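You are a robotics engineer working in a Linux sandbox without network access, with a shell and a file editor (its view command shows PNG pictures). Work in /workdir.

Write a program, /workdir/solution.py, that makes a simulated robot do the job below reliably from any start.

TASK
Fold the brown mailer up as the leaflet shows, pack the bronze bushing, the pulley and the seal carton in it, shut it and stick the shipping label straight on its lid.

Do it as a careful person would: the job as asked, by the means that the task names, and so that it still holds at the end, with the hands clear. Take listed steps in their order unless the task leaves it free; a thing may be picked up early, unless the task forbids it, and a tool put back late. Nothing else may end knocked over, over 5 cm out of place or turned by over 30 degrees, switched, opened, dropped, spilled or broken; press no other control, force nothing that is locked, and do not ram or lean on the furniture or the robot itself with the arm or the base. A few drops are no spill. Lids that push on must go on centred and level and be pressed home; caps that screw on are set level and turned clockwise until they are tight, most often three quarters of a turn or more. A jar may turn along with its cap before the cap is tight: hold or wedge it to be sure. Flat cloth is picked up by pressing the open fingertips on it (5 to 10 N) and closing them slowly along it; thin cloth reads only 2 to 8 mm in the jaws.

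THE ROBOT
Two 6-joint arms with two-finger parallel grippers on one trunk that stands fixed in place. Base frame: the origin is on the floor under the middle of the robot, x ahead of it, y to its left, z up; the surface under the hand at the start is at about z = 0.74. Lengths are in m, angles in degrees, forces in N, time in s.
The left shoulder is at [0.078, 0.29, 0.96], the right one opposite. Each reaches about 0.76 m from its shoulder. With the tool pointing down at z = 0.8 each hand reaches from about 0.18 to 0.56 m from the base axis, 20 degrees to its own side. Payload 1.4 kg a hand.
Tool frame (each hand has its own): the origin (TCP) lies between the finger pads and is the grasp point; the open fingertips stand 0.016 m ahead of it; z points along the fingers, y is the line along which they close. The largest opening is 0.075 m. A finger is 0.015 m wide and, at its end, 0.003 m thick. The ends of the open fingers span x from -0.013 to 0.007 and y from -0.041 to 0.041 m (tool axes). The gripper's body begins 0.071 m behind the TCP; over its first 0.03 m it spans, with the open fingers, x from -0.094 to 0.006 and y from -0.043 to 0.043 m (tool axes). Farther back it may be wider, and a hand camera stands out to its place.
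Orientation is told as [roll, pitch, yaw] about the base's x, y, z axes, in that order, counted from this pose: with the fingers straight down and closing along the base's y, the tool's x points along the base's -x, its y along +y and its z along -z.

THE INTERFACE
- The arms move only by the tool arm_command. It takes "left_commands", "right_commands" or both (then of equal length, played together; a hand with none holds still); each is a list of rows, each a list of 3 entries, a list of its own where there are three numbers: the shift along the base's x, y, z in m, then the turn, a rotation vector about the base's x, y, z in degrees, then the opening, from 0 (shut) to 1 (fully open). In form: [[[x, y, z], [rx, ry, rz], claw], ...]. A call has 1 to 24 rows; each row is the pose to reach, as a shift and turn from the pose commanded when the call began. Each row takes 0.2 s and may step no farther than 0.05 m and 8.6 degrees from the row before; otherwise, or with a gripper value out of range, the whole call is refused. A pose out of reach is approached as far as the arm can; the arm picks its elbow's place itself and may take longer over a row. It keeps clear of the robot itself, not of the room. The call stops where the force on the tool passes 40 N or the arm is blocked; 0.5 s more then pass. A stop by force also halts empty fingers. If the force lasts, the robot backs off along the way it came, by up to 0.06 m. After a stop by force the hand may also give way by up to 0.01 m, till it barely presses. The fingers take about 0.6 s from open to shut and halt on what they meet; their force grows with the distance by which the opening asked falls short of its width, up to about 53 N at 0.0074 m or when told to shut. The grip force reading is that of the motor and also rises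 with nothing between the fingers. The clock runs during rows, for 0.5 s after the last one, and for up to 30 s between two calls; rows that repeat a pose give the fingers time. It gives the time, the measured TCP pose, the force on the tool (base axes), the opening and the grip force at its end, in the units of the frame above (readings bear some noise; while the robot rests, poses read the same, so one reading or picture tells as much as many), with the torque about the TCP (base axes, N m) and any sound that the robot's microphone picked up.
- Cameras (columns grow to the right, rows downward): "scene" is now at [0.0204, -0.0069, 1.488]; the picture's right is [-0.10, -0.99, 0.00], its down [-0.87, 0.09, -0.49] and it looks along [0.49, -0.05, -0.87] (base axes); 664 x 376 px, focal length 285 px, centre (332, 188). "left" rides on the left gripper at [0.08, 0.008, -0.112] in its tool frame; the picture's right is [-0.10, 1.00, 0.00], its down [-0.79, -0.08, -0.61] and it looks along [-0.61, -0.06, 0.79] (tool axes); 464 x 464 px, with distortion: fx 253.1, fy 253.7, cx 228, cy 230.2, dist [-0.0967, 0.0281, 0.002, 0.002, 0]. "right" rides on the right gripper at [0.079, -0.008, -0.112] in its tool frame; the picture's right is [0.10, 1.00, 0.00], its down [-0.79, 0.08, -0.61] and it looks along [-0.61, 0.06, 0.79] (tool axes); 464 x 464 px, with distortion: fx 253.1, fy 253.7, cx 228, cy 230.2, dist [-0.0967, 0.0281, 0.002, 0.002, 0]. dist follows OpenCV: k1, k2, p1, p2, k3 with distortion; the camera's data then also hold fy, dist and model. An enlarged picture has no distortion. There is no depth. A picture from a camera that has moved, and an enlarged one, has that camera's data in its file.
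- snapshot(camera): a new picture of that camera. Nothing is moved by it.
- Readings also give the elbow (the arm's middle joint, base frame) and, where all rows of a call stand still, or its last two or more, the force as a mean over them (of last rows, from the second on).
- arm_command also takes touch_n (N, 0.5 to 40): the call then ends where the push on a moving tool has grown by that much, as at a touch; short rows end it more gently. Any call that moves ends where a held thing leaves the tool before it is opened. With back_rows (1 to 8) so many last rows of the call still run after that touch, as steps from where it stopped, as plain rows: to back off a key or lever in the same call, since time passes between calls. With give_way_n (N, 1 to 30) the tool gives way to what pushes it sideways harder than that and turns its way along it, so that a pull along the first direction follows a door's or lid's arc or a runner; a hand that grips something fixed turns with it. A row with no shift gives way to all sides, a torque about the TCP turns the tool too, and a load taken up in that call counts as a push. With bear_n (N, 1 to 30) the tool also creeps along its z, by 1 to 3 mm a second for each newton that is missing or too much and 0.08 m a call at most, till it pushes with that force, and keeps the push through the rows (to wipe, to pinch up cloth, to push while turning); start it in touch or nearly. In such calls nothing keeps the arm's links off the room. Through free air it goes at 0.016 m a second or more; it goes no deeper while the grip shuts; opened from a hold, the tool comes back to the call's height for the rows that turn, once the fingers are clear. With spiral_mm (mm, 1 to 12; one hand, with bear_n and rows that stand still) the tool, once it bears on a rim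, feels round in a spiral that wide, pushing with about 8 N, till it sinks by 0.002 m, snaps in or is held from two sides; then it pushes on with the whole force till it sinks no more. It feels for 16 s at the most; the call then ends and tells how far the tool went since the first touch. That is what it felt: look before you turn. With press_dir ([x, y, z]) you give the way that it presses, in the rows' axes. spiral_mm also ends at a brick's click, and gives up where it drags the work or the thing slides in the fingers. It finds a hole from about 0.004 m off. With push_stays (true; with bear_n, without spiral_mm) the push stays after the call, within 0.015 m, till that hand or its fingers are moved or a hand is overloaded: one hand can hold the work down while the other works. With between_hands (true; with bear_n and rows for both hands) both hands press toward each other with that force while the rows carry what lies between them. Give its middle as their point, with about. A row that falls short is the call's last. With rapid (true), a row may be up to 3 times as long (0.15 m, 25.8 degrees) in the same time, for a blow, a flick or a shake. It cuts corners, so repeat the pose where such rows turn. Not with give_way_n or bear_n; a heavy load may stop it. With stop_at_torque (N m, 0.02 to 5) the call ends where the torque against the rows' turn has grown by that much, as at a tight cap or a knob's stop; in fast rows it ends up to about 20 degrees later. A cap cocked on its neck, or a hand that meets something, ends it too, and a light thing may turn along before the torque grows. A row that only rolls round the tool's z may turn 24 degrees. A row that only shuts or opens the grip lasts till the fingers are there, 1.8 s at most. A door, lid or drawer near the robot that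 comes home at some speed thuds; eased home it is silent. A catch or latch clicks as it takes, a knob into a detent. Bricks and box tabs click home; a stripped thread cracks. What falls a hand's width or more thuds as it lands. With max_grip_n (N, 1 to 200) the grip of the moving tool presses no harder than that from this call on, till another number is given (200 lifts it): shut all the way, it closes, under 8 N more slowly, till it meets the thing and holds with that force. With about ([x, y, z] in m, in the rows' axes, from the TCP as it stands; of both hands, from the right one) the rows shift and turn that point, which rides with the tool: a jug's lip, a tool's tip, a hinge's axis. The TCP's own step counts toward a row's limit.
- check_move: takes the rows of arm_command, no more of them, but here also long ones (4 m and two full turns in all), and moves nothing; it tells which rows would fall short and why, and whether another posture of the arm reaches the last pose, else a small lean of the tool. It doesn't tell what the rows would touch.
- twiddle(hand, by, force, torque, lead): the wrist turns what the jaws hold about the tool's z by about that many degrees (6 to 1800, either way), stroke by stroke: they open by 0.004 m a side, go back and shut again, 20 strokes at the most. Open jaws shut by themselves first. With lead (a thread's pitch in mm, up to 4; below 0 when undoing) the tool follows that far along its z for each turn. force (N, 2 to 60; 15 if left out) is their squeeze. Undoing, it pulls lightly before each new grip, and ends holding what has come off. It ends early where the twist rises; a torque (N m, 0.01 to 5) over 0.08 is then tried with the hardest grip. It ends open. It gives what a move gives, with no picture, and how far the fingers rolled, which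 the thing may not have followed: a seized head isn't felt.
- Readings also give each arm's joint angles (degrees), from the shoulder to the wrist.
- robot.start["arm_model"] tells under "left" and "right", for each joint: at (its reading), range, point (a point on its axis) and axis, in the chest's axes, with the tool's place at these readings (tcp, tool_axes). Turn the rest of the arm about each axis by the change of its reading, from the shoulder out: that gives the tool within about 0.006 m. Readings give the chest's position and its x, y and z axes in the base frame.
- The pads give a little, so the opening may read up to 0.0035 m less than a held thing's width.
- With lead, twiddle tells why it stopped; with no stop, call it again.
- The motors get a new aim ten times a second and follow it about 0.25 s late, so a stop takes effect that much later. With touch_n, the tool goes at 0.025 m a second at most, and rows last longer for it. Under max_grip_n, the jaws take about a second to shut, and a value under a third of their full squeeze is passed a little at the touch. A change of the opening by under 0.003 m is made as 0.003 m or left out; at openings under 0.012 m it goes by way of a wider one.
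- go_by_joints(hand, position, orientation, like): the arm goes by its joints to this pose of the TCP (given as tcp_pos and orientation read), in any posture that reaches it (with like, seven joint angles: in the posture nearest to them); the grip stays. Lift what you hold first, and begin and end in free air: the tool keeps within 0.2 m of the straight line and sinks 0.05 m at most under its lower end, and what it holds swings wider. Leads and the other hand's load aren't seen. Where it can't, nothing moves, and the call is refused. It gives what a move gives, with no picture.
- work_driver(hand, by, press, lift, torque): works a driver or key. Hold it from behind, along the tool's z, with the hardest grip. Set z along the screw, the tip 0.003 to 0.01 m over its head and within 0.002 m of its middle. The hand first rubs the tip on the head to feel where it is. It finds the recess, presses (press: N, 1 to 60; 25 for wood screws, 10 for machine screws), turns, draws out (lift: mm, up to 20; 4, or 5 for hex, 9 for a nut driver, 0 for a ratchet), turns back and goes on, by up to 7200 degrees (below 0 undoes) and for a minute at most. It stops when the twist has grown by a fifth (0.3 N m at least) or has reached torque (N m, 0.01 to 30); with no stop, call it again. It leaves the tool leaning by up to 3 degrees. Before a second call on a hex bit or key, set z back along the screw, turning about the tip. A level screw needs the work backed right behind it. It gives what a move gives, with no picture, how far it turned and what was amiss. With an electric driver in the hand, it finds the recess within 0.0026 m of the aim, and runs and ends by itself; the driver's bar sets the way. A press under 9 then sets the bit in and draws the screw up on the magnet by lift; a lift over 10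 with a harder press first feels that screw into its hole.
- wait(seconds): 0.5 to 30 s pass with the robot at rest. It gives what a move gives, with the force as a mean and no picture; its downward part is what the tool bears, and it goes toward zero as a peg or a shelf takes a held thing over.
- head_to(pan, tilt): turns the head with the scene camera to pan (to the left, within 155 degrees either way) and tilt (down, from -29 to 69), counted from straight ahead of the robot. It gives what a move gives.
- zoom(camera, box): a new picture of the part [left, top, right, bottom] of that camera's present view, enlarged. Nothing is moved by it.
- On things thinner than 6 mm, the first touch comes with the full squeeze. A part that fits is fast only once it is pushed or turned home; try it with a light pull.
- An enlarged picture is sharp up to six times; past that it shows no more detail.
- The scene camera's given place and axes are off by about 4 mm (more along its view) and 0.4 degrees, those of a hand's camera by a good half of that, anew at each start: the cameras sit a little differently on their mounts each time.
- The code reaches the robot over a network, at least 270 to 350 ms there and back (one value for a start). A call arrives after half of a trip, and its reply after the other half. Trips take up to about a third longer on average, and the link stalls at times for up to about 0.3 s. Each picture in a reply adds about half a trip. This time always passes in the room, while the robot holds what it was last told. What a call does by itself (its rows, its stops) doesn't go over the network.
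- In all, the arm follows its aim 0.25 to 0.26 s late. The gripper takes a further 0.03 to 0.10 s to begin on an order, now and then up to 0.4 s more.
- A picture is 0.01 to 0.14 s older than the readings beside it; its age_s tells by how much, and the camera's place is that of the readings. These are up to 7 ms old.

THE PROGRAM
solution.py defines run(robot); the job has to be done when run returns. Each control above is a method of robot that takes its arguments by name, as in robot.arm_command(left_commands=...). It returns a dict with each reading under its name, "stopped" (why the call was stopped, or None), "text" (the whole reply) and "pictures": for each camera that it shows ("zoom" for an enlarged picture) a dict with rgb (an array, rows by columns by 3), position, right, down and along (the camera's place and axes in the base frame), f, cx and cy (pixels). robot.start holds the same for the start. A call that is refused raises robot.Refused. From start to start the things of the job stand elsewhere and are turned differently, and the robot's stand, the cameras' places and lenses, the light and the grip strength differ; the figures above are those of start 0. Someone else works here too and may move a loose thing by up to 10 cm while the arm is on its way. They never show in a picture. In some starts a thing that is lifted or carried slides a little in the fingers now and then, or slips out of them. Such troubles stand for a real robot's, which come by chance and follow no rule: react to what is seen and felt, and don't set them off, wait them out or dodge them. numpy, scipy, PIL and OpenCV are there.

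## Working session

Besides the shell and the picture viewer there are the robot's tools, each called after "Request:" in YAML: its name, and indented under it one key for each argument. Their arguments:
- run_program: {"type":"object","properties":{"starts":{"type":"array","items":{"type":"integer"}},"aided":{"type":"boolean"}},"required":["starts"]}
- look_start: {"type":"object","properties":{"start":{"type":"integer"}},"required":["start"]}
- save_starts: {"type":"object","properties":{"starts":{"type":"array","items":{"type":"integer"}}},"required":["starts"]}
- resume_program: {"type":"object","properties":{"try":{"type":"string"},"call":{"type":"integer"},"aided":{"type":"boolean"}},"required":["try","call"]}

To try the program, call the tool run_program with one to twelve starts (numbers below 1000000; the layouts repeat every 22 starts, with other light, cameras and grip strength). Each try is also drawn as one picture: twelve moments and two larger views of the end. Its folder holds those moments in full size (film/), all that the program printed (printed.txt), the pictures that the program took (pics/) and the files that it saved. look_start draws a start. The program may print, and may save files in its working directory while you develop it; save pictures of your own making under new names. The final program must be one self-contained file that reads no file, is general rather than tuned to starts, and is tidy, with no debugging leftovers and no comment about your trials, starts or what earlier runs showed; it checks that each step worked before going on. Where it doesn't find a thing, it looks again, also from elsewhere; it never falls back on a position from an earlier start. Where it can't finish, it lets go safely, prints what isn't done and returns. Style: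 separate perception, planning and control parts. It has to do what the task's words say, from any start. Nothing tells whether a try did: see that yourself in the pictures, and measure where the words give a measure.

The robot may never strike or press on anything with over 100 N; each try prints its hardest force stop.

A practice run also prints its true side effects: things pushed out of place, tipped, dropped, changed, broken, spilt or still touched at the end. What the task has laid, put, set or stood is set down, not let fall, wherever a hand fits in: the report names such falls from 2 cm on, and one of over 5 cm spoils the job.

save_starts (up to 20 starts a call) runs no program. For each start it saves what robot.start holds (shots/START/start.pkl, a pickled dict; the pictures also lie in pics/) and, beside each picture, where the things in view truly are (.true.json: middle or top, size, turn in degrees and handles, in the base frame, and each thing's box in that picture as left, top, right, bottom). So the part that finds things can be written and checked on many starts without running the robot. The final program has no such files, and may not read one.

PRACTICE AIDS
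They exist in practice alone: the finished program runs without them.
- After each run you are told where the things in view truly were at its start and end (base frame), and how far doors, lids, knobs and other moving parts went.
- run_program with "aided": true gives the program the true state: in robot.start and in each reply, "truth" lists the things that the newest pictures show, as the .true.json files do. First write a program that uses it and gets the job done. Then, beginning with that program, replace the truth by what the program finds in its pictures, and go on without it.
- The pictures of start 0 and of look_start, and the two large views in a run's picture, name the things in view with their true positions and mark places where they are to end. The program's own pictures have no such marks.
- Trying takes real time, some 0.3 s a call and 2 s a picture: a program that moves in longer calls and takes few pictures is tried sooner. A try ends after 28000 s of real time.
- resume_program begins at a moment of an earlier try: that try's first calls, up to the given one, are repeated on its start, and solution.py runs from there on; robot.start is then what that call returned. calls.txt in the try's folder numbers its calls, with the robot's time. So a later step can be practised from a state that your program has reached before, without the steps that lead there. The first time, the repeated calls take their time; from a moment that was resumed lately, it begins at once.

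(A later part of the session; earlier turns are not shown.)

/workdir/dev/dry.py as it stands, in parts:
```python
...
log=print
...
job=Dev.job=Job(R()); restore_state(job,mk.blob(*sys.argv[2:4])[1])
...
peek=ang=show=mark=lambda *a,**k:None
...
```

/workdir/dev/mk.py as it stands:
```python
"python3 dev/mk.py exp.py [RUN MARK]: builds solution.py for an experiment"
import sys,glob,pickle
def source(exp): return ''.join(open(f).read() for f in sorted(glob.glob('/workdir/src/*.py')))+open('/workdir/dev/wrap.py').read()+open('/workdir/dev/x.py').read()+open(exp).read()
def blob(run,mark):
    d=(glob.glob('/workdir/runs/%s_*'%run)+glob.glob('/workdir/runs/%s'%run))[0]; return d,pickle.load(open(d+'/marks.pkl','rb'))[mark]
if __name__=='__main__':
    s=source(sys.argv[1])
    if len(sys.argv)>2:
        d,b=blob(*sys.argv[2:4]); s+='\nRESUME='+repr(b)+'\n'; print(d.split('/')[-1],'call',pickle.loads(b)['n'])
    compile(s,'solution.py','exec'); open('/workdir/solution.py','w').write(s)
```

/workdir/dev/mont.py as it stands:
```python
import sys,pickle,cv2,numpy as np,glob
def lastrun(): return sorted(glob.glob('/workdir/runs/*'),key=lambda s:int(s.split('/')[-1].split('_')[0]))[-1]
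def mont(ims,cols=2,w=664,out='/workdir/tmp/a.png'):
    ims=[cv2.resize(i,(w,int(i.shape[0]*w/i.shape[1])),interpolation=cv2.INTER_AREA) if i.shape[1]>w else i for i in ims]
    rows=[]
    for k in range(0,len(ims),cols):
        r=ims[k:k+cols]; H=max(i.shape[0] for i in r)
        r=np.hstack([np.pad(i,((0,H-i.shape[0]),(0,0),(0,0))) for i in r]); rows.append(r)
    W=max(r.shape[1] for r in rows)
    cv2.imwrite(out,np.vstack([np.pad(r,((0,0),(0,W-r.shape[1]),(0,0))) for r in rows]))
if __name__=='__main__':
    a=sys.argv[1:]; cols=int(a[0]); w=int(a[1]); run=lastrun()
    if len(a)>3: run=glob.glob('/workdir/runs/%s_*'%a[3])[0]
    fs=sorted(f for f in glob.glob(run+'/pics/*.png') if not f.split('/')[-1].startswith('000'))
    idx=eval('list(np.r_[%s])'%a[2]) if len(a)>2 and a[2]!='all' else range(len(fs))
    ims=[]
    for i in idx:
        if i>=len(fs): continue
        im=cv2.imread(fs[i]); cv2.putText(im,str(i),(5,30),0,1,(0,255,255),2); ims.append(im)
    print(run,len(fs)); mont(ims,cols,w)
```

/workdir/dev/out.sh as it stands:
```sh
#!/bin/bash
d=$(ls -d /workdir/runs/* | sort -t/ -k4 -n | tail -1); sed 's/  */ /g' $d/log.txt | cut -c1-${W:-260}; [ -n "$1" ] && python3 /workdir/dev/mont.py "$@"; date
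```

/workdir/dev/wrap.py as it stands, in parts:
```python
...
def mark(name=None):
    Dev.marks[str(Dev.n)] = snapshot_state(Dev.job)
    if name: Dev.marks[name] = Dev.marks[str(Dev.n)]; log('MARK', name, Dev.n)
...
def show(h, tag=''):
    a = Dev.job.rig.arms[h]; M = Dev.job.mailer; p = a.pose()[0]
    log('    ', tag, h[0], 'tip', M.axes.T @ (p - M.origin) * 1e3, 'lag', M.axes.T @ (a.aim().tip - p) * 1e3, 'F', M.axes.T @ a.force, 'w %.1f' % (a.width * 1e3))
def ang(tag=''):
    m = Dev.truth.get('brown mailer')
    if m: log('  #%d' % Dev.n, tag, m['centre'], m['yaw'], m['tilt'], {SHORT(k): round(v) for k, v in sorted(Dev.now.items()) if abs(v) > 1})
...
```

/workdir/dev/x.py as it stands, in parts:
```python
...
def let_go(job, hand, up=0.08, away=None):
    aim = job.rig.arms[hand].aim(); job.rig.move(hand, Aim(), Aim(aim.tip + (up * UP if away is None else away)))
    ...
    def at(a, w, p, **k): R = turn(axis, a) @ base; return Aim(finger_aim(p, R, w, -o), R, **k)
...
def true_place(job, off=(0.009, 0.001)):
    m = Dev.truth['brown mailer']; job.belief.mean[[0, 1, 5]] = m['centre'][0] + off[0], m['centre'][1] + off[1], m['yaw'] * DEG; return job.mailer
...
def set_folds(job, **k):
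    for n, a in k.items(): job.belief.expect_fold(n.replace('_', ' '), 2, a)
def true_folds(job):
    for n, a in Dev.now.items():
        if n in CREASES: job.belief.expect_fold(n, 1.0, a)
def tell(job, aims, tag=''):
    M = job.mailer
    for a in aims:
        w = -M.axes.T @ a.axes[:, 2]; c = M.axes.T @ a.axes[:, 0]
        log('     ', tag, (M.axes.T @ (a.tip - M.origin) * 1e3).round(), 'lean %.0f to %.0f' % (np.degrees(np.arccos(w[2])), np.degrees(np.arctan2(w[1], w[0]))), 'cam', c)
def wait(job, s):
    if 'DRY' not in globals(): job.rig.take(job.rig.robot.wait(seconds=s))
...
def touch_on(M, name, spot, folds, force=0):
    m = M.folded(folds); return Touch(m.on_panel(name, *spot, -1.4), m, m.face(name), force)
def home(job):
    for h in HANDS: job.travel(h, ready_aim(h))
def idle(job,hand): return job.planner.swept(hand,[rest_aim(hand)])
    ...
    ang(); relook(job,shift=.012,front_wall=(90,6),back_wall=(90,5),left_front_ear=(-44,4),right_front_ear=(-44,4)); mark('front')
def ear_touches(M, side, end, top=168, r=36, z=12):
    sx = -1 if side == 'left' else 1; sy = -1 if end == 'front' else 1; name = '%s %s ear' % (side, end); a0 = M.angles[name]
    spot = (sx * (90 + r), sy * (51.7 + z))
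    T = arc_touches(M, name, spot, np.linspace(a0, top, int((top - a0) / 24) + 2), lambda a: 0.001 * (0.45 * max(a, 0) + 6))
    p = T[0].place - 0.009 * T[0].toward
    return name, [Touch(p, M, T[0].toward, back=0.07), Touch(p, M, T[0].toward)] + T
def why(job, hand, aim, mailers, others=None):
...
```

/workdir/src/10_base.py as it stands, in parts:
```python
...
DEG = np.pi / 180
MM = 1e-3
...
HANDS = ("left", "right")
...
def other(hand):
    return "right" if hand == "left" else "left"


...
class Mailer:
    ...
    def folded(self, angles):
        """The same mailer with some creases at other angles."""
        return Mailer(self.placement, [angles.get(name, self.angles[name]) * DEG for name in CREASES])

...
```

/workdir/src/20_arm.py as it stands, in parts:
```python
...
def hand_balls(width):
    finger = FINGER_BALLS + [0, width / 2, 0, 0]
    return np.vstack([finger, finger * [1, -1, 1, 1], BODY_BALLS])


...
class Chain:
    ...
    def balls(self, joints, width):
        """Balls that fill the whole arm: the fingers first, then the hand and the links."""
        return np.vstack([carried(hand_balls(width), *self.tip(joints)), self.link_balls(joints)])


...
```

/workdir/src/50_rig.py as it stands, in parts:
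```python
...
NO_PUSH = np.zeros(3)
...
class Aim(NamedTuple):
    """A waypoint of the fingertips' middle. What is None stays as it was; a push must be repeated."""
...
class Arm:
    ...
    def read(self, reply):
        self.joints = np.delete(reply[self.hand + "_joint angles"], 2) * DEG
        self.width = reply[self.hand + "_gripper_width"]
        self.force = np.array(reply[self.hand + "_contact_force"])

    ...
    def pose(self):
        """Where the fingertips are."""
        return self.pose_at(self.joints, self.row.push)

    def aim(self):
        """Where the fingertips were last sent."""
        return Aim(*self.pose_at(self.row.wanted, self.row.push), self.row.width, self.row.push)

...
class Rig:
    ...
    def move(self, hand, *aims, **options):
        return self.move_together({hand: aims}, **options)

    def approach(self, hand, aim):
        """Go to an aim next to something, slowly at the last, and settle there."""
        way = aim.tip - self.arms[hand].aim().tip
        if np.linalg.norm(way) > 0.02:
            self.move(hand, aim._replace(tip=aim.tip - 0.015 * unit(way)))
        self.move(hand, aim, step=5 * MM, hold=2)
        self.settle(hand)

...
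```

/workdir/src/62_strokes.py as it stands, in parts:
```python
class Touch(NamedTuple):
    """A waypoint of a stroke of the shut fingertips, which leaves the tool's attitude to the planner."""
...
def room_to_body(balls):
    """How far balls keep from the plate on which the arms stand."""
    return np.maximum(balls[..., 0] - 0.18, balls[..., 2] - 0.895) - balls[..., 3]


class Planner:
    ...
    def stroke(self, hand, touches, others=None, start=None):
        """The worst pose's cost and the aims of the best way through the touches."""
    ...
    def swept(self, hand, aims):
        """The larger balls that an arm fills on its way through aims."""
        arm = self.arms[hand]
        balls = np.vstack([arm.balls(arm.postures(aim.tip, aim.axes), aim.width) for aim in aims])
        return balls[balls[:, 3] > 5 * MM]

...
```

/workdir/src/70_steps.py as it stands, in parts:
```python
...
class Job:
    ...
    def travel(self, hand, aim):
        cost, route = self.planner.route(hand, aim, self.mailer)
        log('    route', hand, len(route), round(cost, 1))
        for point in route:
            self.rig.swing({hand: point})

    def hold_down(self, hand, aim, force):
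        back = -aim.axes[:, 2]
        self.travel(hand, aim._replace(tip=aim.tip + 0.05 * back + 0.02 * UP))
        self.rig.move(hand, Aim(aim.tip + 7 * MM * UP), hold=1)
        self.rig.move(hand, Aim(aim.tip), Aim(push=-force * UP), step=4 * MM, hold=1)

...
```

```bash
cd /workdir && cat >> dev/x.py <<'E'
def fold_ear(job, side, end, top=168, F=15, hold_s=0.5, keep=False):
    rig=job.rig; P=job.planner; M=job.mailer; h=side; o=other(h); sx=1 if side=='left' else -1
    name,T=ear_touches(M,side,end,top=top)
    holding=rig.arms[o].row.push.any()
    c,aims=P.stroke(h,T,None if holding else idle(job,o)); log(name,'stroke',c); tell(job,aims[1::3]+aims[-1:])
    if 'DRY' in globals():
        for a,t in zip(aims,T): why(job,h,a,[t.mailer])
    if not holding:
        c,hold=P.hold(o,[M.at(sx*x,y,2.8) for x in (60,) for y in (-15,15)],F,[M],P.swept(h,aims)); log('hold',c); tell(job,[hold]); job.hold_down(o,hold,F)
    job.travel(h,aims[0]); rig.approach(h,aims[1]); show(h); ang()
    rig.move(h,*aims[2:6],step=10*MM,hold=1); ang(); show(h)
    rig.move(h,*aims[6:],step=10*MM,hold=3); ang(); show(h)
    if hold_s: wait(job,hold_s); ang()
    rig.move(h,*[a._replace(push=NO_PUSH) for a in aims[:-5:-1]],step=12*MM,hold=1); ang('rest')
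    a=rig.arms[h].aim(); rig.move(h,Aim(a.tip-0.07*a.axes[:,2])); true_folds(job); ang(); mark(side+end)
    if not keep: job.let_go(o)
E
cat > dev/e20.py <<'E'
def exp(job):
    for side in HANDS:
        fold_ear(job,side,'back',keep=True)
        if 'DRY' in globals(): set_folds(job,**{side+'_back_ear':90})
        fold_ear(job,side,'front')
        if 'DRY' in globals(): set_folds(job,**{side+'_front_ear':90})
        home(job); peek(0,0,30,.15)
E
python3 dev/dry.py dev/e20.py 047 front | sed 's/  */ /g'
```

```text
left back ear stroke 1.5084596826858492
 [-109. 87. 14.] lean 28 to 150 cam [-0.3 -1. 0.1]
 [-125. 54. 12.] lean 52 to 165 cam [-0.3 -1. 0. ]
 [-102. 18. 10.] lean 50 to -162 cam [-0.6 -0.3 -0.8]
 [-63. 27. 10.] lean 50 to -162 cam [-0.7 0. -0.7]
 [-55. 40. 12.] lean 43 to -150 cam [-0.8 0.1 -0.6]
 why {} margin 41 body 117 arm 512 table 76 [ -2. 35. 102. 47. 63. 17.]
 why {'lbe': 5} margin 55 body 118 arm 501 table 14 [ 3. 43. 105. 33. 63. 23.]
 why {'lbe': -4} margin 56 body 109 arm 501 table 14 [ 3. 42. 108. 32. 63. 23.]
 why {'lbe': -1} margin 48 body 81 arm 512 table 12 [ -2. 40. 119. 18. 50. 19.]
 why {'lbe': 1, 'lO': 7} margin 39 body 52 arm 513 table 10 [ -5. 40. 131. -1. 41. 21.]
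 why {'lbe': 4, 'lO': 6} margin 39 body 43 arm 512 table 9 [ -3. 39. 134. -6. 41. 24.]
 why {'lbe': 5, 'lO': 5} margin 29 body 23 arm 512 table 8 [ -1. 40. 146. -38. 38. 18.]
 why {'lbe': 2, 'lO': 4} margin 15 body 12 arm 426 table 7 [ 23. 27. 160. -51. 78. -6.]
 why {'b': 6, 'lbe': 4, 'lO': 3} margin 16 body 10 arm 404 table 6 [ 29. 28. 159. -51. 83. -20.]
 why {'b': 3, 'lbe': 4, 'lO': 6} margin 19 body 10 arm 395 table 6 [ 30. 29. 156. -49. 83. -19.]
 why {'b': 4, 'lbe': 3} margin 23 body 11 arm 391 table 6 [ 30. 29. 152. -47. 83. -20.]
 why {'b': 6, 'fw': 5, 'lbe': 3} margin 31 body 28 arm 370 table 9 [ 35. 28. 144. -30. 96. -20.]
hold 0.40450068188647786
 [55. 17. 6.] lean 32 to -17 cam [ 0.8 -0.3 -0.5]
 route right 1 0.1
 route left 1 0.0
 ! 145 ['left'] 27 rows gap 25 margin 15 low 15 [array([ 34.7, 27.1, 143.9, -31. , 95.9, -20.3])]
 ! 146 ['left'] 8 rows gap 25 margin 16 low 17 [array([ 29.1, 27.4, 158.7, -52. , 82.5, -20.1])]
 ! 147 ['left'] 4 rows gap 93 margin 5 low 28 [array([ 25.6, 1.7, 169.8, -36.8, 79.9, -22.4])]
left front ear stroke 8.204057574342318
 [-102. -87. 17.] lean 13 to -112 cam [-1. 0.3 -0. ]
 [-122. -55. 14.] lean 19 to -145 cam [-0.9 0.3 -0.2]
 [-104. -19. 6.] lean 46 to 178 cam [-0.7 -0.1 -0.7]
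 [-61. -23. 12.] lean 56 to -175 cam [-0.4 -0.6 -0.7]
 [-53. -37. 14.] lean 52 to 165 cam [-0.6 -0.4 -0.6]
 why {} margin 46 body -1 arm 79 table 89 [ 60. 17. 120. 42. 103. -12.]
 why {} margin 51 body 0 arm 73 table 21 [ 58. 28. 124. 27. 103. -14.]
 why {'lfe': 0} margin 49 body 2 arm 71 table 20 [ 56. 27. 126. 26. 103. -15.]
 why {'lfe': 1} margin 47 body 7 arm 68 table 19 [ 54. 26. 128. 24. 103. -18.]
 why {'lfe': 1} margin 33 body 7 arm 78 table 17 [ 50. 18. 142. 7. 100. -23.]
 why {'lfe': 3} margin 20 body -3 arm 97 table 12 [ 45. 15. 155. -16. 96. -28.]
 why {'lfe': 3, 'lO': 4} margin 14 body 8 arm 102 table 7 [ 36. 18. 161. -32. 83. -33.]
 why {'lfe': 2, 'lO': 2} margin 18 body 24 arm 93 table 5 [ 23. 23. 157. -35. 66. -20.]
 why {'b': 7, 'lfe': 2, 'lbe': 2, 'lO': 0, 'lW': 7} margin 23 body 19 arm 79 table 3 [ 22. 26. 152. -33. 64. -4.]
 why {'b': 1, 'lfe': 2, 'lbe': 0, 'lO': 3} margin 16 body -8 arm 78 table 4 [ 31. 29. 159. -53. 84. 17.]
 why {'b': 4, 'fw': 4, 'lfe': 1, 'lbe': 0, 'lW': 7} margin 18 body -5 arm 75 table 7 [ 25. 35. 157. -60. 68. 19.]
 why {'b': 7, 'fw': -1, 'l': 6, 'lfe': -1, 'lbe': 4, 'lW': 7} margin 30 body 32 arm 48 table 10 [ 23. 31. 145. -32. 54. 2.]
 route left 2 0.4
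 ! 153 ['left'] 23 rows gap 47 margin 14 low 13 [array([ 23.2, 30.7, 145.1, -31.9, 53.9, 1.7])]
 ! 154 ['left'] 12 rows gap 47 margin 16 low 13 [array([ 21.5, 25.7, 152.1, -33. , 64.3, -4.1])]
 route left 1 0.1
 route right 1 0.1
right back ear stroke 6.285458621163759
 [111. 89. 18.] lean 65 to -30 cam [-0.4 -0.9 -0.2]
 [128. 57. 14.] lean 50 to -25 cam [-0.5 -0.9 0.1]
 [105. 22. 10.] lean 50 to -25 cam [-0.5 -0.9 0.1]
 [63. 28. 11.] lean 46 to -45 cam [-0.7 -0.7 0.1]
 [54. 39. 12.] lean 46 to -45 cam [-0.8 -0.5 0.3]
 why {} margin 23 body 243 arm 443 table 29 [ 8. 74. 55. 43. 25. 15.]
 why {'rbe': -4, 'rI': 4} margin 25 body 242 arm 415 table 6 [15. 74. 59. 24. 27. 13.]
 why {'rbe': -2, 'rI': 4} margin 25 body 239 arm 421 table 6 [15. 74. 61. 25. 27. 12.]
 why {'rbe': -3, 'rO': 4, 'rT': 7, 'rI': 4} margin 24 body 234 arm 429 table 5 [13. 72. 64. 25. 26. 9.]
 why {'rbe': -4, 'rO': 3} margin 32 body 230 arm 418 table 6 [15. 75. 52. 48. 40. 19.]
 why {'rbe': -3, 'rO': 2, 'rT': 7} margin 38 body 217 arm 419 table 5 [14. 70. 61. 44. 40. 19.]
 why {'rbe': -1, 'rO': 1, 'rT': 8, 'rI': 8} margin 38 body 202 arm 416 table 4 [15. 67. 69. 39. 40. 19.]
 why {'rbe': 2, 'rO': 0} margin 38 body 189 arm 409 table 3 [16. 65. 74. 35. 40. 21.]
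 why {'b': 4, 'rbe': 4, 'rO': 3} margin 51 body 166 arm 378 table 6 [21. 56. 85. 27. 53. 26.]
 why {'b': 1, 'rbe': 5, 'rO': 3} margin 51 body 164 arm 369 table 4 [21. 56. 87. 23. 53. 45.]
 why {'b': 2, 'rbe': 7, 'rO': 8} margin 51 body 139 arm 365 table 5 [ 23. 51. 103. -2. 53. 52.]
 why {'b': 1, 'rbe': 6, 'rO': 4, 'rT': 4, 'rI': 4} margin 48 body 155 arm 336 table 4 [ 24. 53. 102. -3. 53. 70.]
hold 0.117096048649655
 [-55. 16. 4.] lean 15 to -161 cam [-1. -0.1 -0.2]
 route left 2 0.2
 route right 1 0.2
 ! 167 ['right'] 18 rows gap 37 margin 37 low 17 [array([ 23.6, 52.3, 101.6, -3.8, 53.4, 70.5])]
 ! 168 ['right'] 12 rows gap 38 margin 48 low 17 [array([20.6, 55.3, 84.2, 26.4, 52.7, 26.4])]
right front ear stroke 9.81760477064812
 [106. -85. 15.] lean 43 to -150 cam [-0.8 0.1 -0.6]
 [129. -53. 13.] lean 27 to -125 cam [-1. -0. -0.3]
 [109. -16. 8.] lean 17 to -60 cam [-0.9 -0.4 0. ]
 [ 65. -22. 9.] lean 44 to -12 cam [-0.4 -0.9 0.2]
 [ 56. -35. 11.] lean 54 to -5 cam [-0.2 -1. 0.1]
 why {} margin 19 body 14 arm 92 table 70 [ 49. 12. 134. 19. 121. 99.]
 why {} margin 21 body 46 arm 60 table 11 [ 48. 31. 128. 12. 131. 97.]
 why {'rfe': 4} margin 22 body 47 arm 56 table 11 [ 47. 31. 127. 11. 131. 96.]
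 why {'rfe': 5} margin 31 body 62 arm 71 table 11 [ 39. 28. 131. 1. 118. 87.]
 why {'rfe': 6} margin 35 body 101 arm 57 table 12 [ 31. 30. 125. 5. 104. 83.]
 why {'rfe': 6, 'rO': 7} margin 39 body 126 arm 58 table 10 [ 24. 34. 120. 7. 87. 79.]
 why {'rfe': 4, 'rO': 6} margin 55 body 118 arm 64 table 9 [ 26. 37. 113. 11. 88. 63.]
 why {'rfe': 2, 'rO': 4} margin 56 body 142 arm 52 table 7 [24. 44. 99. 26. 79. 62.]
 why {'b': 3, 'rfe': 1, 'rO': 2} margin 61 body 137 arm 78 table 5 [23. 48. 95. 27. 68. 44.]
 why {'b': 0, 'rfe': 0, 'rO': 1} margin 51 body 150 arm 77 table 3 [22. 55. 85. 37. 59. 42.]
 why {'b': 0, 'fw': 5, 'rfe': -1, 'rbe': 1, 'rO': 4, 'rT': 7} margin 44 body 151 arm 79 table 3 [21. 61. 79. 42. 46. 22.]
 why {'b': 1, 'fw': -2, 'rfe': -3, 'rbe': -2, 'rO': 6, 'rT': 5, 'rI': 5, 'rW': 7} margin 33 body 158 arm 79 table 4 [21. 68. 70. 55. 36. -1.]
 route right 2 0.4
 ! 175 ['right'] 23 rows gap 51 margin 33 low 15 [array([20.9, 67.1, 69.7, 55. , 35.8, -1.4])]
 route left 2 0.0
 route right 1 0.0
ok 181
```

```bash
cd /workdir && python3 dev/mk.py dev/e20.py 047 front
```

```text
047_start5 call 137
```

Request:
resume_program:
  try: "047_start5"
  call: 137
  aided: true

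```text
start 5: the program ran to its end; ended at 415 s after 21 calls; force stops 1, the hardest at 49 N; side effects: mp box is still touched; mp box left front ear is still touched; picture: runs/048_start5/film.png
truly, at the start (base frame, m): brown mailer middle [0.353, 0.16, 0.741], turned -91.0 degrees; bronze bushing middle [0.293, 0.471, 0.749], turned 61.0 degrees; brown mailer inside top [0.357, 0.16, 0.743], turned -91.0 degrees; pulley middle [0.457, 0.446, 0.748], turned 45.0 degrees; seal carton middle [0.604, 0.357, 0.748], turned 109.0 degrees; shipping label middle [0.375, -0.267, 0.815], turned -94.0 degrees; label feeder middle [0.423, -0.27, 0.777], turned -94.0 degrees; brown mailer left front ear middle [0.274, 0.275, 0.741], turned to -0.0 degrees (shut 90.0, open 0.0); brown mailer left outer wall middle [0.356, 0.285, 0.741], turned to -0.0 degrees (shut 90.0, open 0.0); brown mailer left wall top middle [0.357, 0.32, 0.741], turned to -0.0 degrees (shut 90.0, open 0.0); brown mailer left inner wall middle [0.358, 0.354, 0.741], turned to -0.0 degrees (shut 90.0, open 0.0); brown mailer front wall middle [0.27, 0.162, 0.741], turned to 0.0 degrees (shut 90.0, open 0.0); brown mailer left back ear middle [0.437, 0.271, 0.741], turned to 0.0 degrees (shut 90.0, open 0.0); brown mailer back wall middle [0.436, 0.158, 0.741], turned to -0.0 degrees (shut 90.0, open 0.0); brown mailer right front ear middle [0.269, 0.05, 0.741], turned to -0.0 degrees (shut 90.0, open 0.0); brown mailer left lid wing middle [0.52, 0.261, 0.741], turned to 0.0 degrees (shut 90.0, open 0.0)
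truly, at the end (base frame, m): brown mailer middle [0.388, 0.042, 0.741], turned -62.0 degrees; bronze bushing middle [0.293, 0.471, 0.749], turned 61.0 degrees; brown mailer inside top [0.392, 0.044, 0.743], turned -62.0 degrees; pulley middle [0.457, 0.446, 0.748], turned 45.0 degrees; seal carton middle [0.604, 0.357, 0.748], turned 109.0 degrees; shipping label middle [0.375, -0.267, 0.815], turned -94.0 degrees; brown mailer left front ear middle [0.306, 0.121, 0.77], turned to 36.0 degrees (shut 90.0, open 0.0); brown mailer right outer wall middle [0.447, -0.068, 0.742], turned to 0.6 degrees (shut 90.0, open 0.0); brown mailer left outer wall middle [0.33, 0.153, 0.741], turned to -0.0 degrees (shut 90.0, open 0.0); brown mailer right back ear middle [0.501, -0.02, 0.769], turned to -40.3 degrees (shut 90.0, open 0.0); brown mailer left wall top middle [0.313, 0.183, 0.742], turned to 1.2 degrees (shut 90.0, open 0.0); brown mailer back wall middle [0.438, 0.068, 0.773], turned to 81.4 degrees (shut 90.0, open 0.0); brown mailer right front ear middle [0.38, -0.082, 0.773], turned to -45.0 degrees (shut 90.0, open 0.0); brown mailer front wall middle [0.345, 0.019, 0.773], turned to 94.3 degrees (shut 90.0, open 0.0); brown mailer right wall top middle [0.463, -0.099, 0.742], turned to 0.1 degrees (shut 90.0, open 0.0); brown mailer left inner wall middle [0.297, 0.213, 0.742], turned to 0.0 degrees (shut 90.0, open 0.0)
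truly, parts that move: brown mailer left front ear turns from 90 (shut) to 0 (open) degrees: -0 at the start, -78.9 to 36.2 on the way, 36 at the end; brown mailer left outer wall turns from 90 (shut) to 0 (open) degrees: -0 at the start, -0 to -0 on the way, -0 at the end; brown mailer left wall top turns from 90 (shut) to 0 (open) degrees: -0 at the start, -0 to 1.2 on the way, 1.2 at the end; brown mailer left inner wall turns from 90 (shut) to 0 (open) degrees: -0 at the start, -0 to -0 on the way, 0 at the end; brown mailer front wall turns from 90 (shut) to 0 (open) degrees: 0 at the start, 0 to 161.5 on the way, 94.3 at the end; brown mailer left back ear turns from 90 (shut) to 0 (open) degrees: 0 at the start, -35.6 to 171.6 on the way, 95.3 at the end; brown mailer back wall turns from 90 (shut) to 0 (open) degrees: -0 at the start, -0 to 93.1 on the way, 81.4 at the end; brown mailer right front ear turns from 90 (shut) to 0 (open) degrees: -0 at the start, -78.9 to 0.1 on the way, -45 at the end
```

```bash
cd /workdir && dev/out.sh 2 664 all
```

```text
left back ear stroke 1.5084596826858492
 [-109. 87. 14.] lean 28 to 150 cam [-0.3 -1. 0.1]
 [-125. 54. 12.] lean 52 to 165 cam [-0.3 -1. 0. ]
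 [-102. 18. 10.] lean 50 to -162 cam [-0.6 -0.3 -0.8]
 [-63. 27. 10.] lean 50 to -162 cam [-0.7 0. -0.7]
 [-55. 40. 12.] lean 43 to -150 cam [-0.8 0.1 -0.6]
hold 0.40450068188647786
 [55. 17. 6.] lean 32 to -17 cam [ 0.8 -0.3 -0.5]
 route right 1 0.1
 route left 1 0.0
 l tip [-109.3 87.3 14.1] lag [ 0.1 -0.3 0.2] F [-0.5 -0.4 1.6] w 0.0
 #144 [0.373, 0.046, 0.741] -58.0 0 {'bw': 91, 'fw': 96, 'lbe': -36, 'lW': 1, 'rbe': -42, 'rfe': -45}
 #145 [0.373, 0.046, 0.741] -58.0 0 {'bw': 91, 'fw': 96, 'lbe': 30, 'rbe': -42, 'rfe': -45}
 l tip [-122.7 41. 6.4] lag [ 1.7 -0.6 4.5] F [ 0. 2.1 -2.5] w 0.0
 #147 [0.377, 0.043, 0.741] -58.0 0 {'bw': 80, 'fw': 96, 'lbe': 172, 'lW': 57, 'rbe': -40, 'rfe': -45}
 l tip [-59.1 49. 18.2] lag [ 4.2 -9.2 -6.2] F [-1.8 -0.6 -1.5] w 0.0
 #148 [0.377, 0.043, 0.741] -58.0 0 {'bw': 80, 'fw': 96, 'lbe': 172, 'lW': 57, 'rbe': -40, 'rfe': -45}
 #149 rest [0.377, 0.043, 0.741] -58.0 0 {'bw': 80, 'fw': 96, 'lbe': 95, 'lfe': -45, 'rbe': -40, 'rfe': -45}
 #150 [0.377, 0.043, 0.741] -58.0 0 {'bw': 80, 'fw': 96, 'lbe': 95, 'lfe': -45, 'rbe': -40, 'rfe': -45}
MARK leftback 150
left front ear stroke 4.923039870160762
 [-102. -87. 17.] lean 13 to -112 cam [-1. 0.3 -0. ]
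 [-122. -54. 14.] lean 19 to -145 cam [-0.9 0.3 -0.2]
 [-104. -19. 7.] lean 46 to 178 cam [-0.7 -0.1 -0.7]
 [-63. -26. 10.] lean 46 to 178 cam [-0.7 -0.4 -0.7]
 [-52. -37. 13.] lean 42 to 158 cam [-0.8 -0.4 -0.5]
 route left 2 0.4
 l tip [-102.1 -87.7 15.1] lag [0.1 0.4 1.5] F [-1.3 -0.8 1.8] w 0.0
 #155 [0.377, 0.043, 0.741] -58.0 0 {'bw': 80, 'fw': 96, 'lfe': -45, 'rbe': -40, 'rfe': -45}
 #156 [0.377, 0.043, 0.741] -58.0 0 {'bw': 80, 'fw': 96, 'lbe': 95, 'lfe': 19, 'rbe': -40, 'rfe': -45}
 l tip [-123.9 -37.8 9.6] lag [ 0.6 -0.9 1.3] F [ 1.1 -1.2 -0.9] w 0.0
 #157 EXTRA {'stopped': 'stopped in row 16 (left hand): the force on the tool passed its limit at 49 N (the readings are from after the stop); the commanded pose is now the measured one', 'stops so far': '1, the hardest at 49 N', 'stopped in row 16 (left hand)
^^^^^^^^^^^^^^^^^^
 File "solution.py", line 1509, in fold_ear
 rig.move(h,*aims[6:],step=10*MM,hold=3); ang(); show(h)
 ~~~~~~~~^^^^^^^^^^^^^^^^^^^^^^^^^^^^^^^
 File "solution.py", line 896, in move
 return self.move_together({hand: aims}, **options)
 ~~~~~~~~~~~~~~~~~~^^^^^^^^^^^^^^^^^^^^^^^^^
 File "solution.py", line 893, in move_together
 return self.play({hand: rows[hand][1:] for hand in paths}, hold, **options)
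 ~~~~~~~~~^^^^^^^^^^^^^^^^^^^^^^^^^^^^^^^^^^^^^^^^^^^^^^^^^^^^^^^^^^^
 File "solution.py", line 1338, in play
 try: return _play(s, rows, hold, **o)
 ~~~~~^^^^^^^^^^^^^^^^^^^^
 File "solution.py", line 860, in play
 raise Stopped(trouble)
<run_path>.Stopped: stopped in row 16 (left hand): the force on the tool passed its limit at 49 N (the readings are from after the stop); the commanded pose is now the measured one

 #157 failed [0.388, 0.042, 0.741] -62.0 0 {'bw': 81, 'fw': 94, 'lfe': 36, 'lT': 1, 'rbe': -40, 'rfe': -45}
calls 158 real 56 s
/workdir/runs/048_start5 2
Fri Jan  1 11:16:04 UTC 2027
```

```bash
cd /workdir && ls runs/048_start5/film; tail -8 runs/048_start5/calls.txt | cut -c1-300
```

```text
00_279s.png
01_295s.png
02_295s.png
03_312s.png
04_329s.png
05_346s.png
06_346s.png
07_368s.png
08_389s.png
09_410s.png
10_410s.png
11_415s.png
151 401.2 s arm_command
152 402.8 s arm_command
153 404.2 s arm_command
154 406.1 s arm_command
155 407.4 s arm_command
156 410.2 s arm_command
157 414.2 s arm_command
158 414.6 s zoom
```

View /workdir/runs/048_start5/film.png

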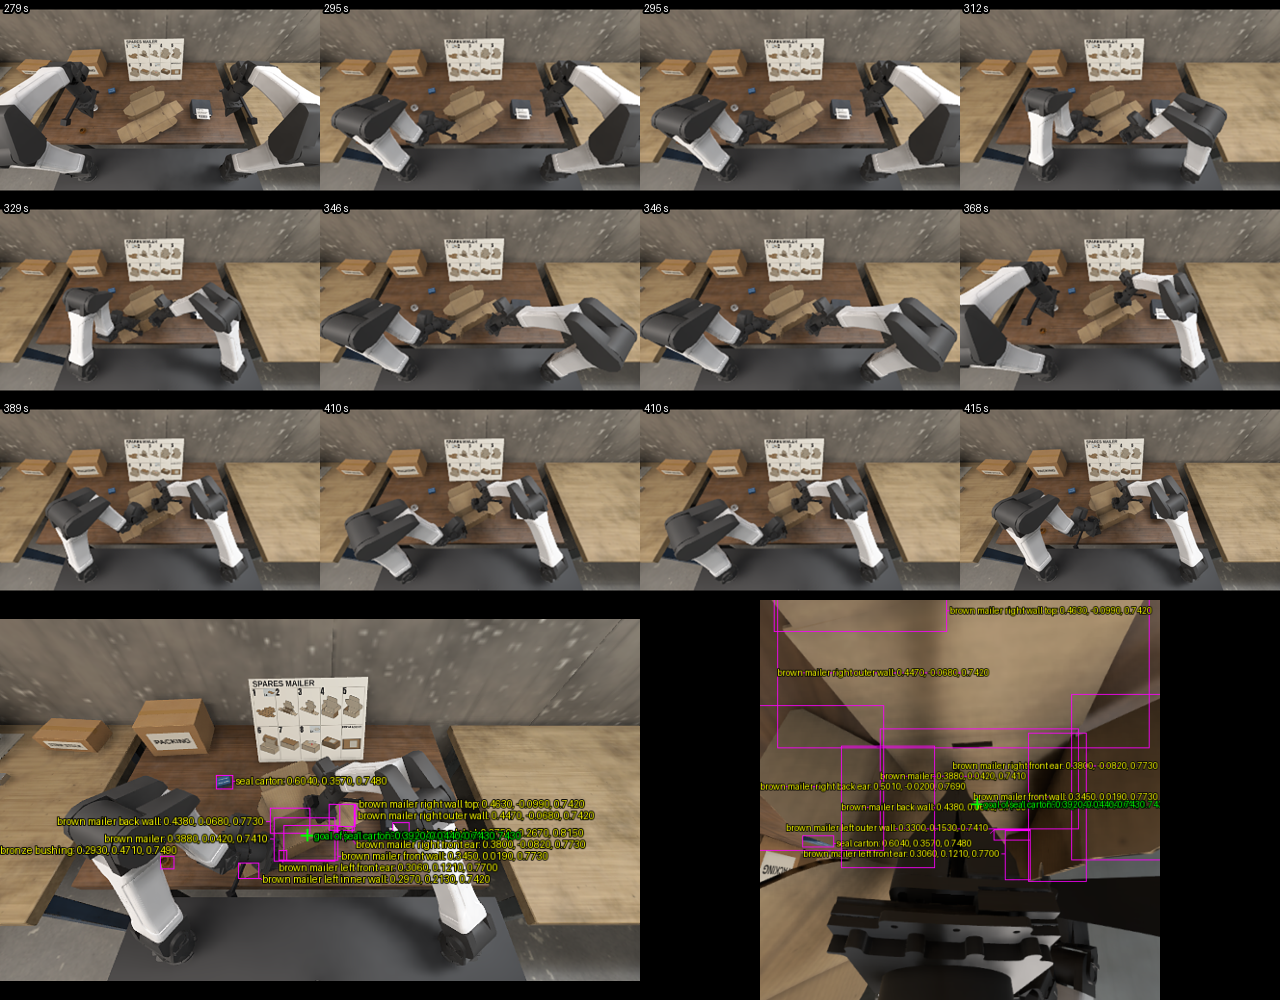

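```bash
cd /workdir && cat > dev/e21.py <<'E'
def exp(job):
    arm=job.rig.arms['left']; M=job.mailer; tip,axes=arm.pose()
    print('tip',M.axes.T@(tip-M.origin)*1e3, tip*1e3); tell(job,[Aim(tip,axes)]); print(arm.joints/DEG)
    B=arm.balls(); i=np.argsort(B[:,2]-B[:,3])[:6]; print(i,len(hand_balls(0))); print((B[i]*1e3), ((B[i,:3]-M.origin)@M.axes*1e3))
    print('body',room_to_body(B[:len(hand_balls(0))+12]).min()*1e3, room_to_body(B[:len(hand_balls(0))+12]).argmin())
    why(job,'left',Aim(tip,axes,0),[M.folded({'left front ear':36})])
    print(B[len(hand_balls(0))-6:]*1e3)
E
python3 dev/dry.py dev/e21.py 048 157 | sed 's/  */ /g'; grep -o "stopped in row 16.*" runs/048_start5/log.txt | cut -c150-900
```

```text
tip [-103.6 -46.7 5.7] [287.9 109.7 745.7]
 [-104. -47. 6.] lean 43 to 170 cam [-0.7 -0.5 -0.6]
[ 23.4 23.4 153.6 -27.2 62.1 -0.1]
[ 0 33 1 4 34 2] 95
[[284.3 113.5 743.1 1.5]
 [282.5 111.5 744.2 1.5]
 [286.6 112.5 744.8 1.5]
 [284.3 116. 745.7 2.2]
 [284.7 110.4 745.9 1.5]
 [288.8 111.5 746.5 1.5]] [[-108.8 -47.7 3.1]
 [-108.1 -50.3 4.2]
 [-106.8 -46.3 4.8]
 [-110.9 -46.3 5.7]
 [-106. -49. 5.9]
 [-104.7 -45. 6.5]]
body -6.90785116098051 94
 why {'lfe': -7, 'lO': 1} margin 21 body -9 arm 98 table 4 [ 23. 24. 154. -27. 62. -0.]
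[[ 271.3 216.4 909.3 31. ]
 [ 252.6 196.3 844.4 10. ]
 [ 237.6 203.1 833.1 10. ]
 [ 222.6 209.9 821.7 10. ]
 [ 209.1 216. 811.5 10. ]
 [ 193.1 222.2 797.6 20. ]
 [ 304.3 198. 925.2 40. ]
 [ 273.6 210.9 903. 40. ]
 [ 235.6 226.7 964.5 42. ]
 [ 269.9 212.4 944.9 42. ]
 [ 304.3 198. 925.2 42. ]
 [ 168.5 254.8 1206.1 45. ]
 [ 179.7 250.1 1165.8 45. ]
 [ 190.9 245.5 1125.5 45. ]
 [ 202.1 240.8 1085.3 45. ]
 [ 213.3 236.1 1045. 45. ]
 [ 224.5 231.4 1004.8 45. ]
 [ 235.6 226.7 964.5 45. ]
 [ 73.4 294.6 963. 45. ]
 [ 97.2 284.7 1023.8 45. ]
 [ 121. 274.7 1084.5 45. ]
 [ 144.7 264.8 1145.3 45. ]
 [ 168.5 254.8 1206.1 45. ]]
ok 157
easured one', 'stops so far': '1, the hardest at 49 N', 'stopped in row 16 (left hand)': 'the force on the tool passed its limit at 49 N (the readings are from after the stop); the commanded pose is now the measured one'}
easured one
```

```bash
cd /workdir && python3 -c "
import cv2,numpy as np
a=cv2.imread('runs/048_start5/film/11_415s.png'); print(a.shape)
b=cv2.imread('runs/048_start5/pics/158_zoom.png')
cv2.imwrite('tmp/a.png',np.vstack([cv2.resize(a[150:376,150:500],(664,429)),b]))"
```

```text
(400, 640, 3)[ WARN:0@0.015] global loadsave.cpp:275 findDecoder imread_('runs/048_start5/pics/158_zoom.png'): can't open/read file: check file path/integrity
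Traceback (most recent call last):
  File "<string>", line 5, in <module>
    cv2.imwrite('tmp/a.png',np.vstack([cv2.resize(a[150:376,150:500],(664,429)),b]))
                            ~~~~~~~~~^^^^^^^^^^^^^^^^^^^^^^^^^^^^^^^^^^^^^^^^^^^^^^
ValueError: all the input arrays must have same number of dimensions, but the array at index 0 has 3 dimension(s) and the array at index 1 has 2 dimension(s)
```

View /workdir/tmp/a.png

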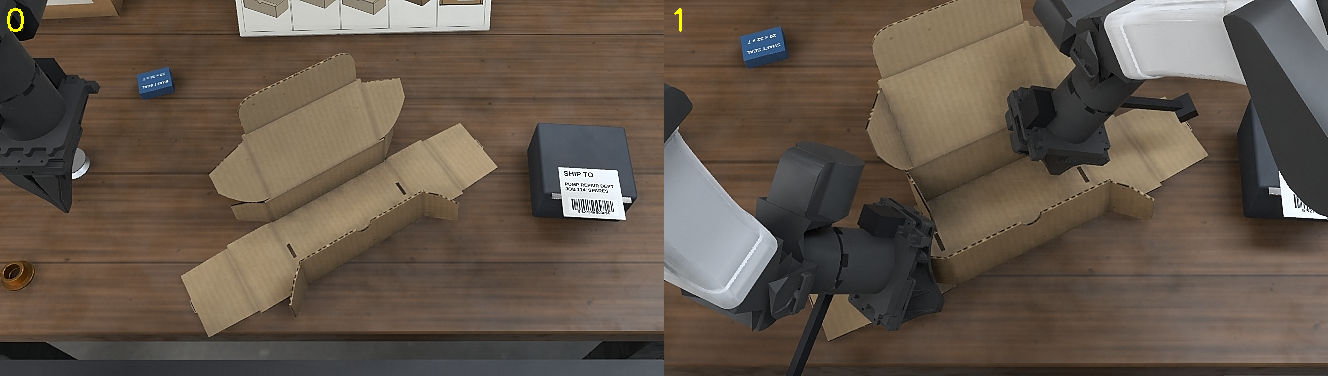

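```bash
cd /workdir && python3 - <<'E'
import re
s=open('dev/x.py').read()
a=s.index('def ear_touches'); b=s.index('def why')
s=s[:a]+'''def ear_touches(M, side, end, top=168, r=36, z=(30,20)):
    sx = -1 if side == 'left' else 1; sy = -1 if end == 'front' else 1; name = '%s %s ear' % (side, end); a0 = M.angles[name]
    T = [touch_on(M, name, (sx * (90 + r), sy * (51.7 + np.interp(a,[90,150],z))), {name:a}, (0.45 * max(a, 0) + 6) / r) for a in np.linspace(a0, top, int((top - a0) / 24) + 2)]
    p = T[0].place - 0.009 * T[0].toward
    return name, [Touch(p, M, T[0].toward, back=0.07), Touch(p, M, T[0].toward)] + T
'''+s[b:]
open('dev/x.py','w').write(s)
E
cat > dev/e20.py <<'E'
def exp(job):
    true_place(job)
    fold_ear(job,'left','front')
    home(job); peek(0,0,30,.15); mark('leftears')
    if 'DRY' in globals(): set_folds(job,left_front_ear=90)
    fold_ear(job,'right','back',keep=True)
    if 'DRY' in globals(): set_folds(job,right_back_ear=90)
    true_place(job)
    fold_ear(job,'right','front')
    home(job); peek(0,0,30,.15); mark('ears')
E
python3 dev/dry.py dev/e20.py 048 leftback | sed 's/  */ /g' | grep -v why; python3 dev/mk.py dev/e20.py 048 leftback
```

```text
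left front ear stroke 3.9856894439979085
 [-103. -86. 35.] lean 19 to -144 cam [-0.8 0.5 -0.1]
 [-122. -54. 31.] lean 19 to -144 cam [-0.8 0.5 -0.1]
 [-105. -16. 25.] lean 46 to 178 cam [-0.7 0.2 -0.7]
 [-63. -25. 17.] lean 52 to 166 cam [-0.6 -0.2 -0.7]
 [-53. -38. 21.] lean 58 to 153 cam [-0.6 -0.3 -0.7]
 route left 2 0.4
 ! 156 ['left'] 18 rows gap 45 margin 16 low 14 [array([ 19.8, 33.1, 138.5, -21. , 40.4, -17.5])]
 ! 157 ['left'] 10 rows gap 45 margin 24 low 14 [array([ 18.8, 23. , 151.3, -27.6, 51.3, -38.6])]
 route left 1 0.2
 route right 1 0.1
right back ear stroke 5.353134029023007
 [111. 89. 28.] lean 62 to -50 cam [-0.8 -0.6 0. ]
 [131. 59. 32.] lean 53 to -57 cam [-0.9 -0.4 0.2]
 [106. 26. 35.] lean 46 to -45 cam [-0.8 -0.5 0.3]
 [64. 33. 23.] lean 46 to -45 cam [-0.8 -0.5 0.3]
 [53. 43. 21.] lean 46 to -45 cam [-0.8 -0.5 0.3]
hold 0.10842658890481405
 [-56. 14. 4.] lean 12 to 175 cam [-1. 0.2 -0.2]
 route left 1 0.0
 route right 1 0.2
 ! 169 ['right'] 14 rows gap 36 margin 45 low 27 [array([ 23.1, 51.4, 100.2, -1.2, 53.1, 70. ])]
 ! 170 ['right'] 7 rows gap 36 margin 48 low 26 [array([ 17.4, 48.3, 102.8, 3.4, 50.3, 63.8])]
right front ear stroke 5.398122419502182
 [105. -83. 32.] lean 36 to -137 cam [-0.9 0. -0.5]
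 [129. -51. 31.] lean 27 to -125 cam [-1. -0. -0.3]
 [109. -14. 26.] lean 17 to -59 cam [-0.9 -0.4 0. ]
 [ 65. -21. 18.] lean 44 to -12 cam [-0.4 -0.9 0.2]
 [ 56. -34. 19.] lean 54 to -4 cam [-0.2 -1. 0.1]
 route right 2 0.5
 route left 1 0.0
 route right 1 0.0
ok 182
048_start5 call 150
```

Request:
resume_program:
  try: "048_start5"
  call: 150
  aided: true

```text
start 5: the program ran to its end; ended at 506 s after 44 calls; force stops 0; side effects: none; picture: runs/049_start5/film.png
truly, at the start (base frame, m): brown mailer middle [0.353, 0.16, 0.741], turned -91.0 degrees; bronze bushing middle [0.293, 0.471, 0.749], turned 61.0 degrees; brown mailer inside top [0.357, 0.16, 0.743], turned -91.0 degrees; pulley middle [0.457, 0.446, 0.748], turned 45.0 degrees; seal carton middle [0.604, 0.357, 0.748], turned 109.0 degrees; shipping label middle [0.375, -0.267, 0.815], turned -94.0 degrees; label feeder middle [0.423, -0.27, 0.777], turned -94.0 degrees; brown mailer left front ear middle [0.274, 0.275, 0.741], turned to -0.0 degrees (shut 90.0, open 0.0); brown mailer left outer wall middle [0.356, 0.285, 0.741], turned to -0.0 degrees (shut 90.0, open 0.0); brown mailer left wall top middle [0.357, 0.32, 0.741], turned to -0.0 degrees (shut 90.0, open 0.0); brown mailer left inner wall middle [0.358, 0.354, 0.741], turned to -0.0 degrees (shut 90.0, open 0.0); brown mailer front wall middle [0.27, 0.162, 0.741], turned to 0.0 degrees (shut 90.0, open 0.0); brown mailer left back ear middle [0.437, 0.271, 0.741], turned to 0.0 degrees (shut 90.0, open 0.0); brown mailer back wall middle [0.436, 0.158, 0.741], turned to -0.0 degrees (shut 90.0, open 0.0); brown mailer right front ear middle [0.269, 0.05, 0.741], turned to -0.0 degrees (shut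 90.0, open 0.0); brown mailer left lid wing middle [0.52, 0.261, 0.741], turned to 0.0 degrees (shut 90.0, open 0.0)
truly, at the end (base frame, m): brown mailer middle [0.398, 0.056, 0.741], turned -57.0 degrees; bronze bushing middle [0.293, 0.471, 0.749], turned 61.0 degrees; brown mailer inside top [0.402, 0.058, 0.743], turned -57.0 degrees; pulley middle [0.457, 0.446, 0.748], turned 45.0 degrees; seal carton middle [0.604, 0.357, 0.748], turned 109.0 degrees; shipping label middle [0.375, -0.267, 0.815], turned -94.0 degrees; brown mailer left lid wing middle [0.407, 0.174, 0.856], turned to 56.6 degrees (shut 90.0, open 0.0); label feeder middle [0.423, -0.27, 0.777], turned -94.0 degrees; brown mailer left inner wall middle [0.293, 0.219, 0.742], turned to 0.3 degrees (shut 90.0, open 0.0); brown mailer left wall top middle [0.312, 0.191, 0.742], turned to 1.1 degrees (shut 90.0, open 0.0); brown mailer left back ear middle [0.378, 0.148, 0.774], turned to 95.2 degrees (shut 90.0, open 0.0); brown mailer left front ear middle [0.299, 0.126, 0.771], turned to 4.7 degrees (shut 90.0, open 0.0); brown mailer left outer wall middle [0.331, 0.161, 0.742], turned to 0.0 degrees (shut 90.0, open 0.0); brown mailer tuck flap middle [0.5, 0.122, 0.914], turned to 22.2 degrees (shut 90.0, open 0.0); brown mailer lid middle [0.472, 0.103, 0.845], turned to -27.4 degrees (shut 90.0, open 0.0); brown mailer back wall middle [0.445, 0.086, 0.773], turned to 83.1 degrees (shut 90.0, open 0.0)
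truly, parts that move: brown mailer left front ear turns from 90 (shut) to 0 (open) degrees: -0 at the start, -45 to 21.4 on the way, 4.7 at the end; brown mailer left outer wall turns from 90 (shut) to 0 (open) degrees: -0 at the start, -5.8 to -0 on the way, 0 at the end; brown mailer left wall top turns from 90 (shut) to 0 (open) degrees: -0 at the start, -0 to 4.4 on the way, 1.1 at the end; brown mailer left inner wall turns from 90 (shut) to 0 (open) degrees: -0 at the start, -0 to 0.3 on the way, 0.3 at the end; brown mailer front wall turns from 90 (shut) to 0 (open) degrees: 0 at the start, 0 to 126.3 on the way, 96.7 at the end; brown mailer left back ear turns from 90 (shut) to 0 (open) degrees: 0 at the start, -35.6 to 171.6 on the way, 95.2 at the end; brown mailer back wall turns from 90 (shut) to 0 (open) degrees: -0 at the start, -0 to 92.8 on the way, 83.1 at the end; brown mailer right front ear turns from 90 (shut) to 0 (open) degrees: -0 at the start, -45 to 44.6 on the way, 10 at the end
```

```bash
cd /workdir && dev/out.sh 2 664 all | grep -v "lean\|route"
```

```text
left front ear stroke 3.9856894439979085
 l tip [-102. -86.1 34.3] lag [-1.1 -0. 0.9] F [ 0. -0.7 1.3] w 0.0
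 #155 [0.377, 0.043, 0.741] -58.0 0 {'bw': 80, 'fw': 96, 'lfe': -45, 'rbe': -40, 'rfe': -45}
 #156 [0.377, 0.043, 0.741] -58.0 0 {'bw': 80, 'fw': 96, 'lbe': 95, 'lfe': 21, 'rbe': -40, 'rfe': -45}
 l tip [-123.2 -36.8 28.2] lag [-0.2 0. 0.6] F [ 3.1 -0.2 -1.3] w 0.0
 #157 [0.38, 0.044, 0.744] -60.0 1 {'bw': 82, 'fw': 126, 'lbe': 95, 'lfe': 10, 'lO': -6, 'lT': 4, 'rbe': -40, 'rfe': -45, 'rO': 2}
 l tip [-66. -63.8 22.2] lag [12.7 26.2 -1.7] F [-4. -6. 3.8] w 0.0
 #158 [0.38, 0.044, 0.744] -60.0 1 {'bw': 82, 'fw': 126, 'lbe': 95, 'lfe': 10, 'lO': -6, 'lT': 4, 'rbe': -40, 'rfe': -45, 'rO': 2}
 #159 rest [0.387, 0.049, 0.741] -64.0 0 {'bw': 82, 'fw': 123, 'lbe': 95, 'lfe': 2, 'lT': 1, 'rbe': -40, 'rfe': -45}
 #160 [0.388, 0.05, 0.741] -65.0 0 {'bw': 82, 'fw': 97, 'lfe': 5, 'lT': 1, 'rbe': -40, 'rfe': -45}
MARK leftfront 160
MARK leftears 164
right back ear stroke 5.618656154995734
hold 0.10842658890481405
 r tip [112.4 85.6 30.4] lag [-1.4 3.2 -1.7] F [ 0.7 -2.8 1.9] w 0.0
 #173 [0.388, 0.05, 0.741] -65.0 0 {'bw': 83, 'fw': 97, 'lbe': 95, 'lfe': 5, 'lT': 1, 'rbe': -70}
 #174 [0.388, 0.05, 0.741] -65.0 0 {'bw': 83, 'fw': 97, 'lbe': 95, 'lfe': 5, 'rbe': -42}
 r tip [122.8 41.6 34.1] lag [ 4.7 3.4 -0.9] F [-2.5 -4.3 2.6] w 0.0
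 #175 [0.388, 0.05, 0.741] -65.0 0 {'bw': 83, 'fw': 97, 'lbe': 95, 'lfe': 5, 'lT': 1, 'l': -27, 'rbe': -42}
 r tip [57.6 53.4 27.7] lag [ -4.1 -10.8 -6.4] F [-1.1 -1.9 3.1] w 0.0
 #176 [0.388, 0.05, 0.741] -65.0 0 {'bw': 83, 'fw': 97, 'lbe': 95, 'lfe': 5, 'lT': 1, 'l': -27, 'rbe': -42}
 #177 rest [0.388, 0.05, 0.741] -65.0 0 {'bw': 83, 'fw': 97, 'lbe': 95, 'lfe': 5, 'rbe': -42, 'rfe': -45}
 #178 [0.388, 0.05, 0.741] -65.0 0 {'bw': 83, 'fw': 97, 'lbe': 95, 'lfe': 5, 'lT': 1, 'rfe': -45}
MARK rightback 178
right front ear stroke 3.885781112164543
 r tip [106.3 -85.6 32.1] lag [0.2 2.1 0.2] F [ 0.7 -2.5 2.1] w 0.0
 #185 [0.388, 0.05, 0.741] -65.0 0 {'bw': 83, 'fw': 97, 'lbe': 95, 'lfe': 5, 'lW': 57, 'lT': 1, 'rfe': -45}
 #186 [0.388, 0.05, 0.741] -65.0 0 {'bw': 83, 'fw': 97, 'lbe': 95, 'lfe': 5, 'lT': 1, 'rfe': 22}
 r tip [124.7 -36.9 29.2] lag [1.7 1.6 0.5] F [ 0.5 -3.2 1.8] w 0.0
 #187 [0.392, 0.053, 0.741] -62.0 0 {'bw': 83, 'fw': 94, 'lbe': 95, 'lfe': 5, 'lT': 1, 'rfe': 44}
 r tip [ 78.4 -53.1 15. ] lag [-21.3 19.4 3.1] F [ 6.9 -6.2 3.7] w 0.0
 #188 [0.392, 0.053, 0.741] -62.0 0 {'bw': 83, 'fw': 94, 'lbe': 95, 'lfe': 5, 'lT': 1, 'rfe': 45}
 #189 rest [0.398, 0.056, 0.741] -57.0 0 {'bw': 83, 'fw': 99, 'lbe': 95, 'lfe': 5, 'lT': 1, 'rfe': 13}
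 #190 [0.399, 0.056, 0.741] -57.0 0 {'bw': 83, 'fw': 97, 'lbe': 95, 'lfe': 5, 'lW': 57, 'lT': 1, 'rfe': 10}
MARK rightfront 190
MARK ears 194
calls 194 real 154 s
/workdir/runs/049_start5 2
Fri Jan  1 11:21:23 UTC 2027
```

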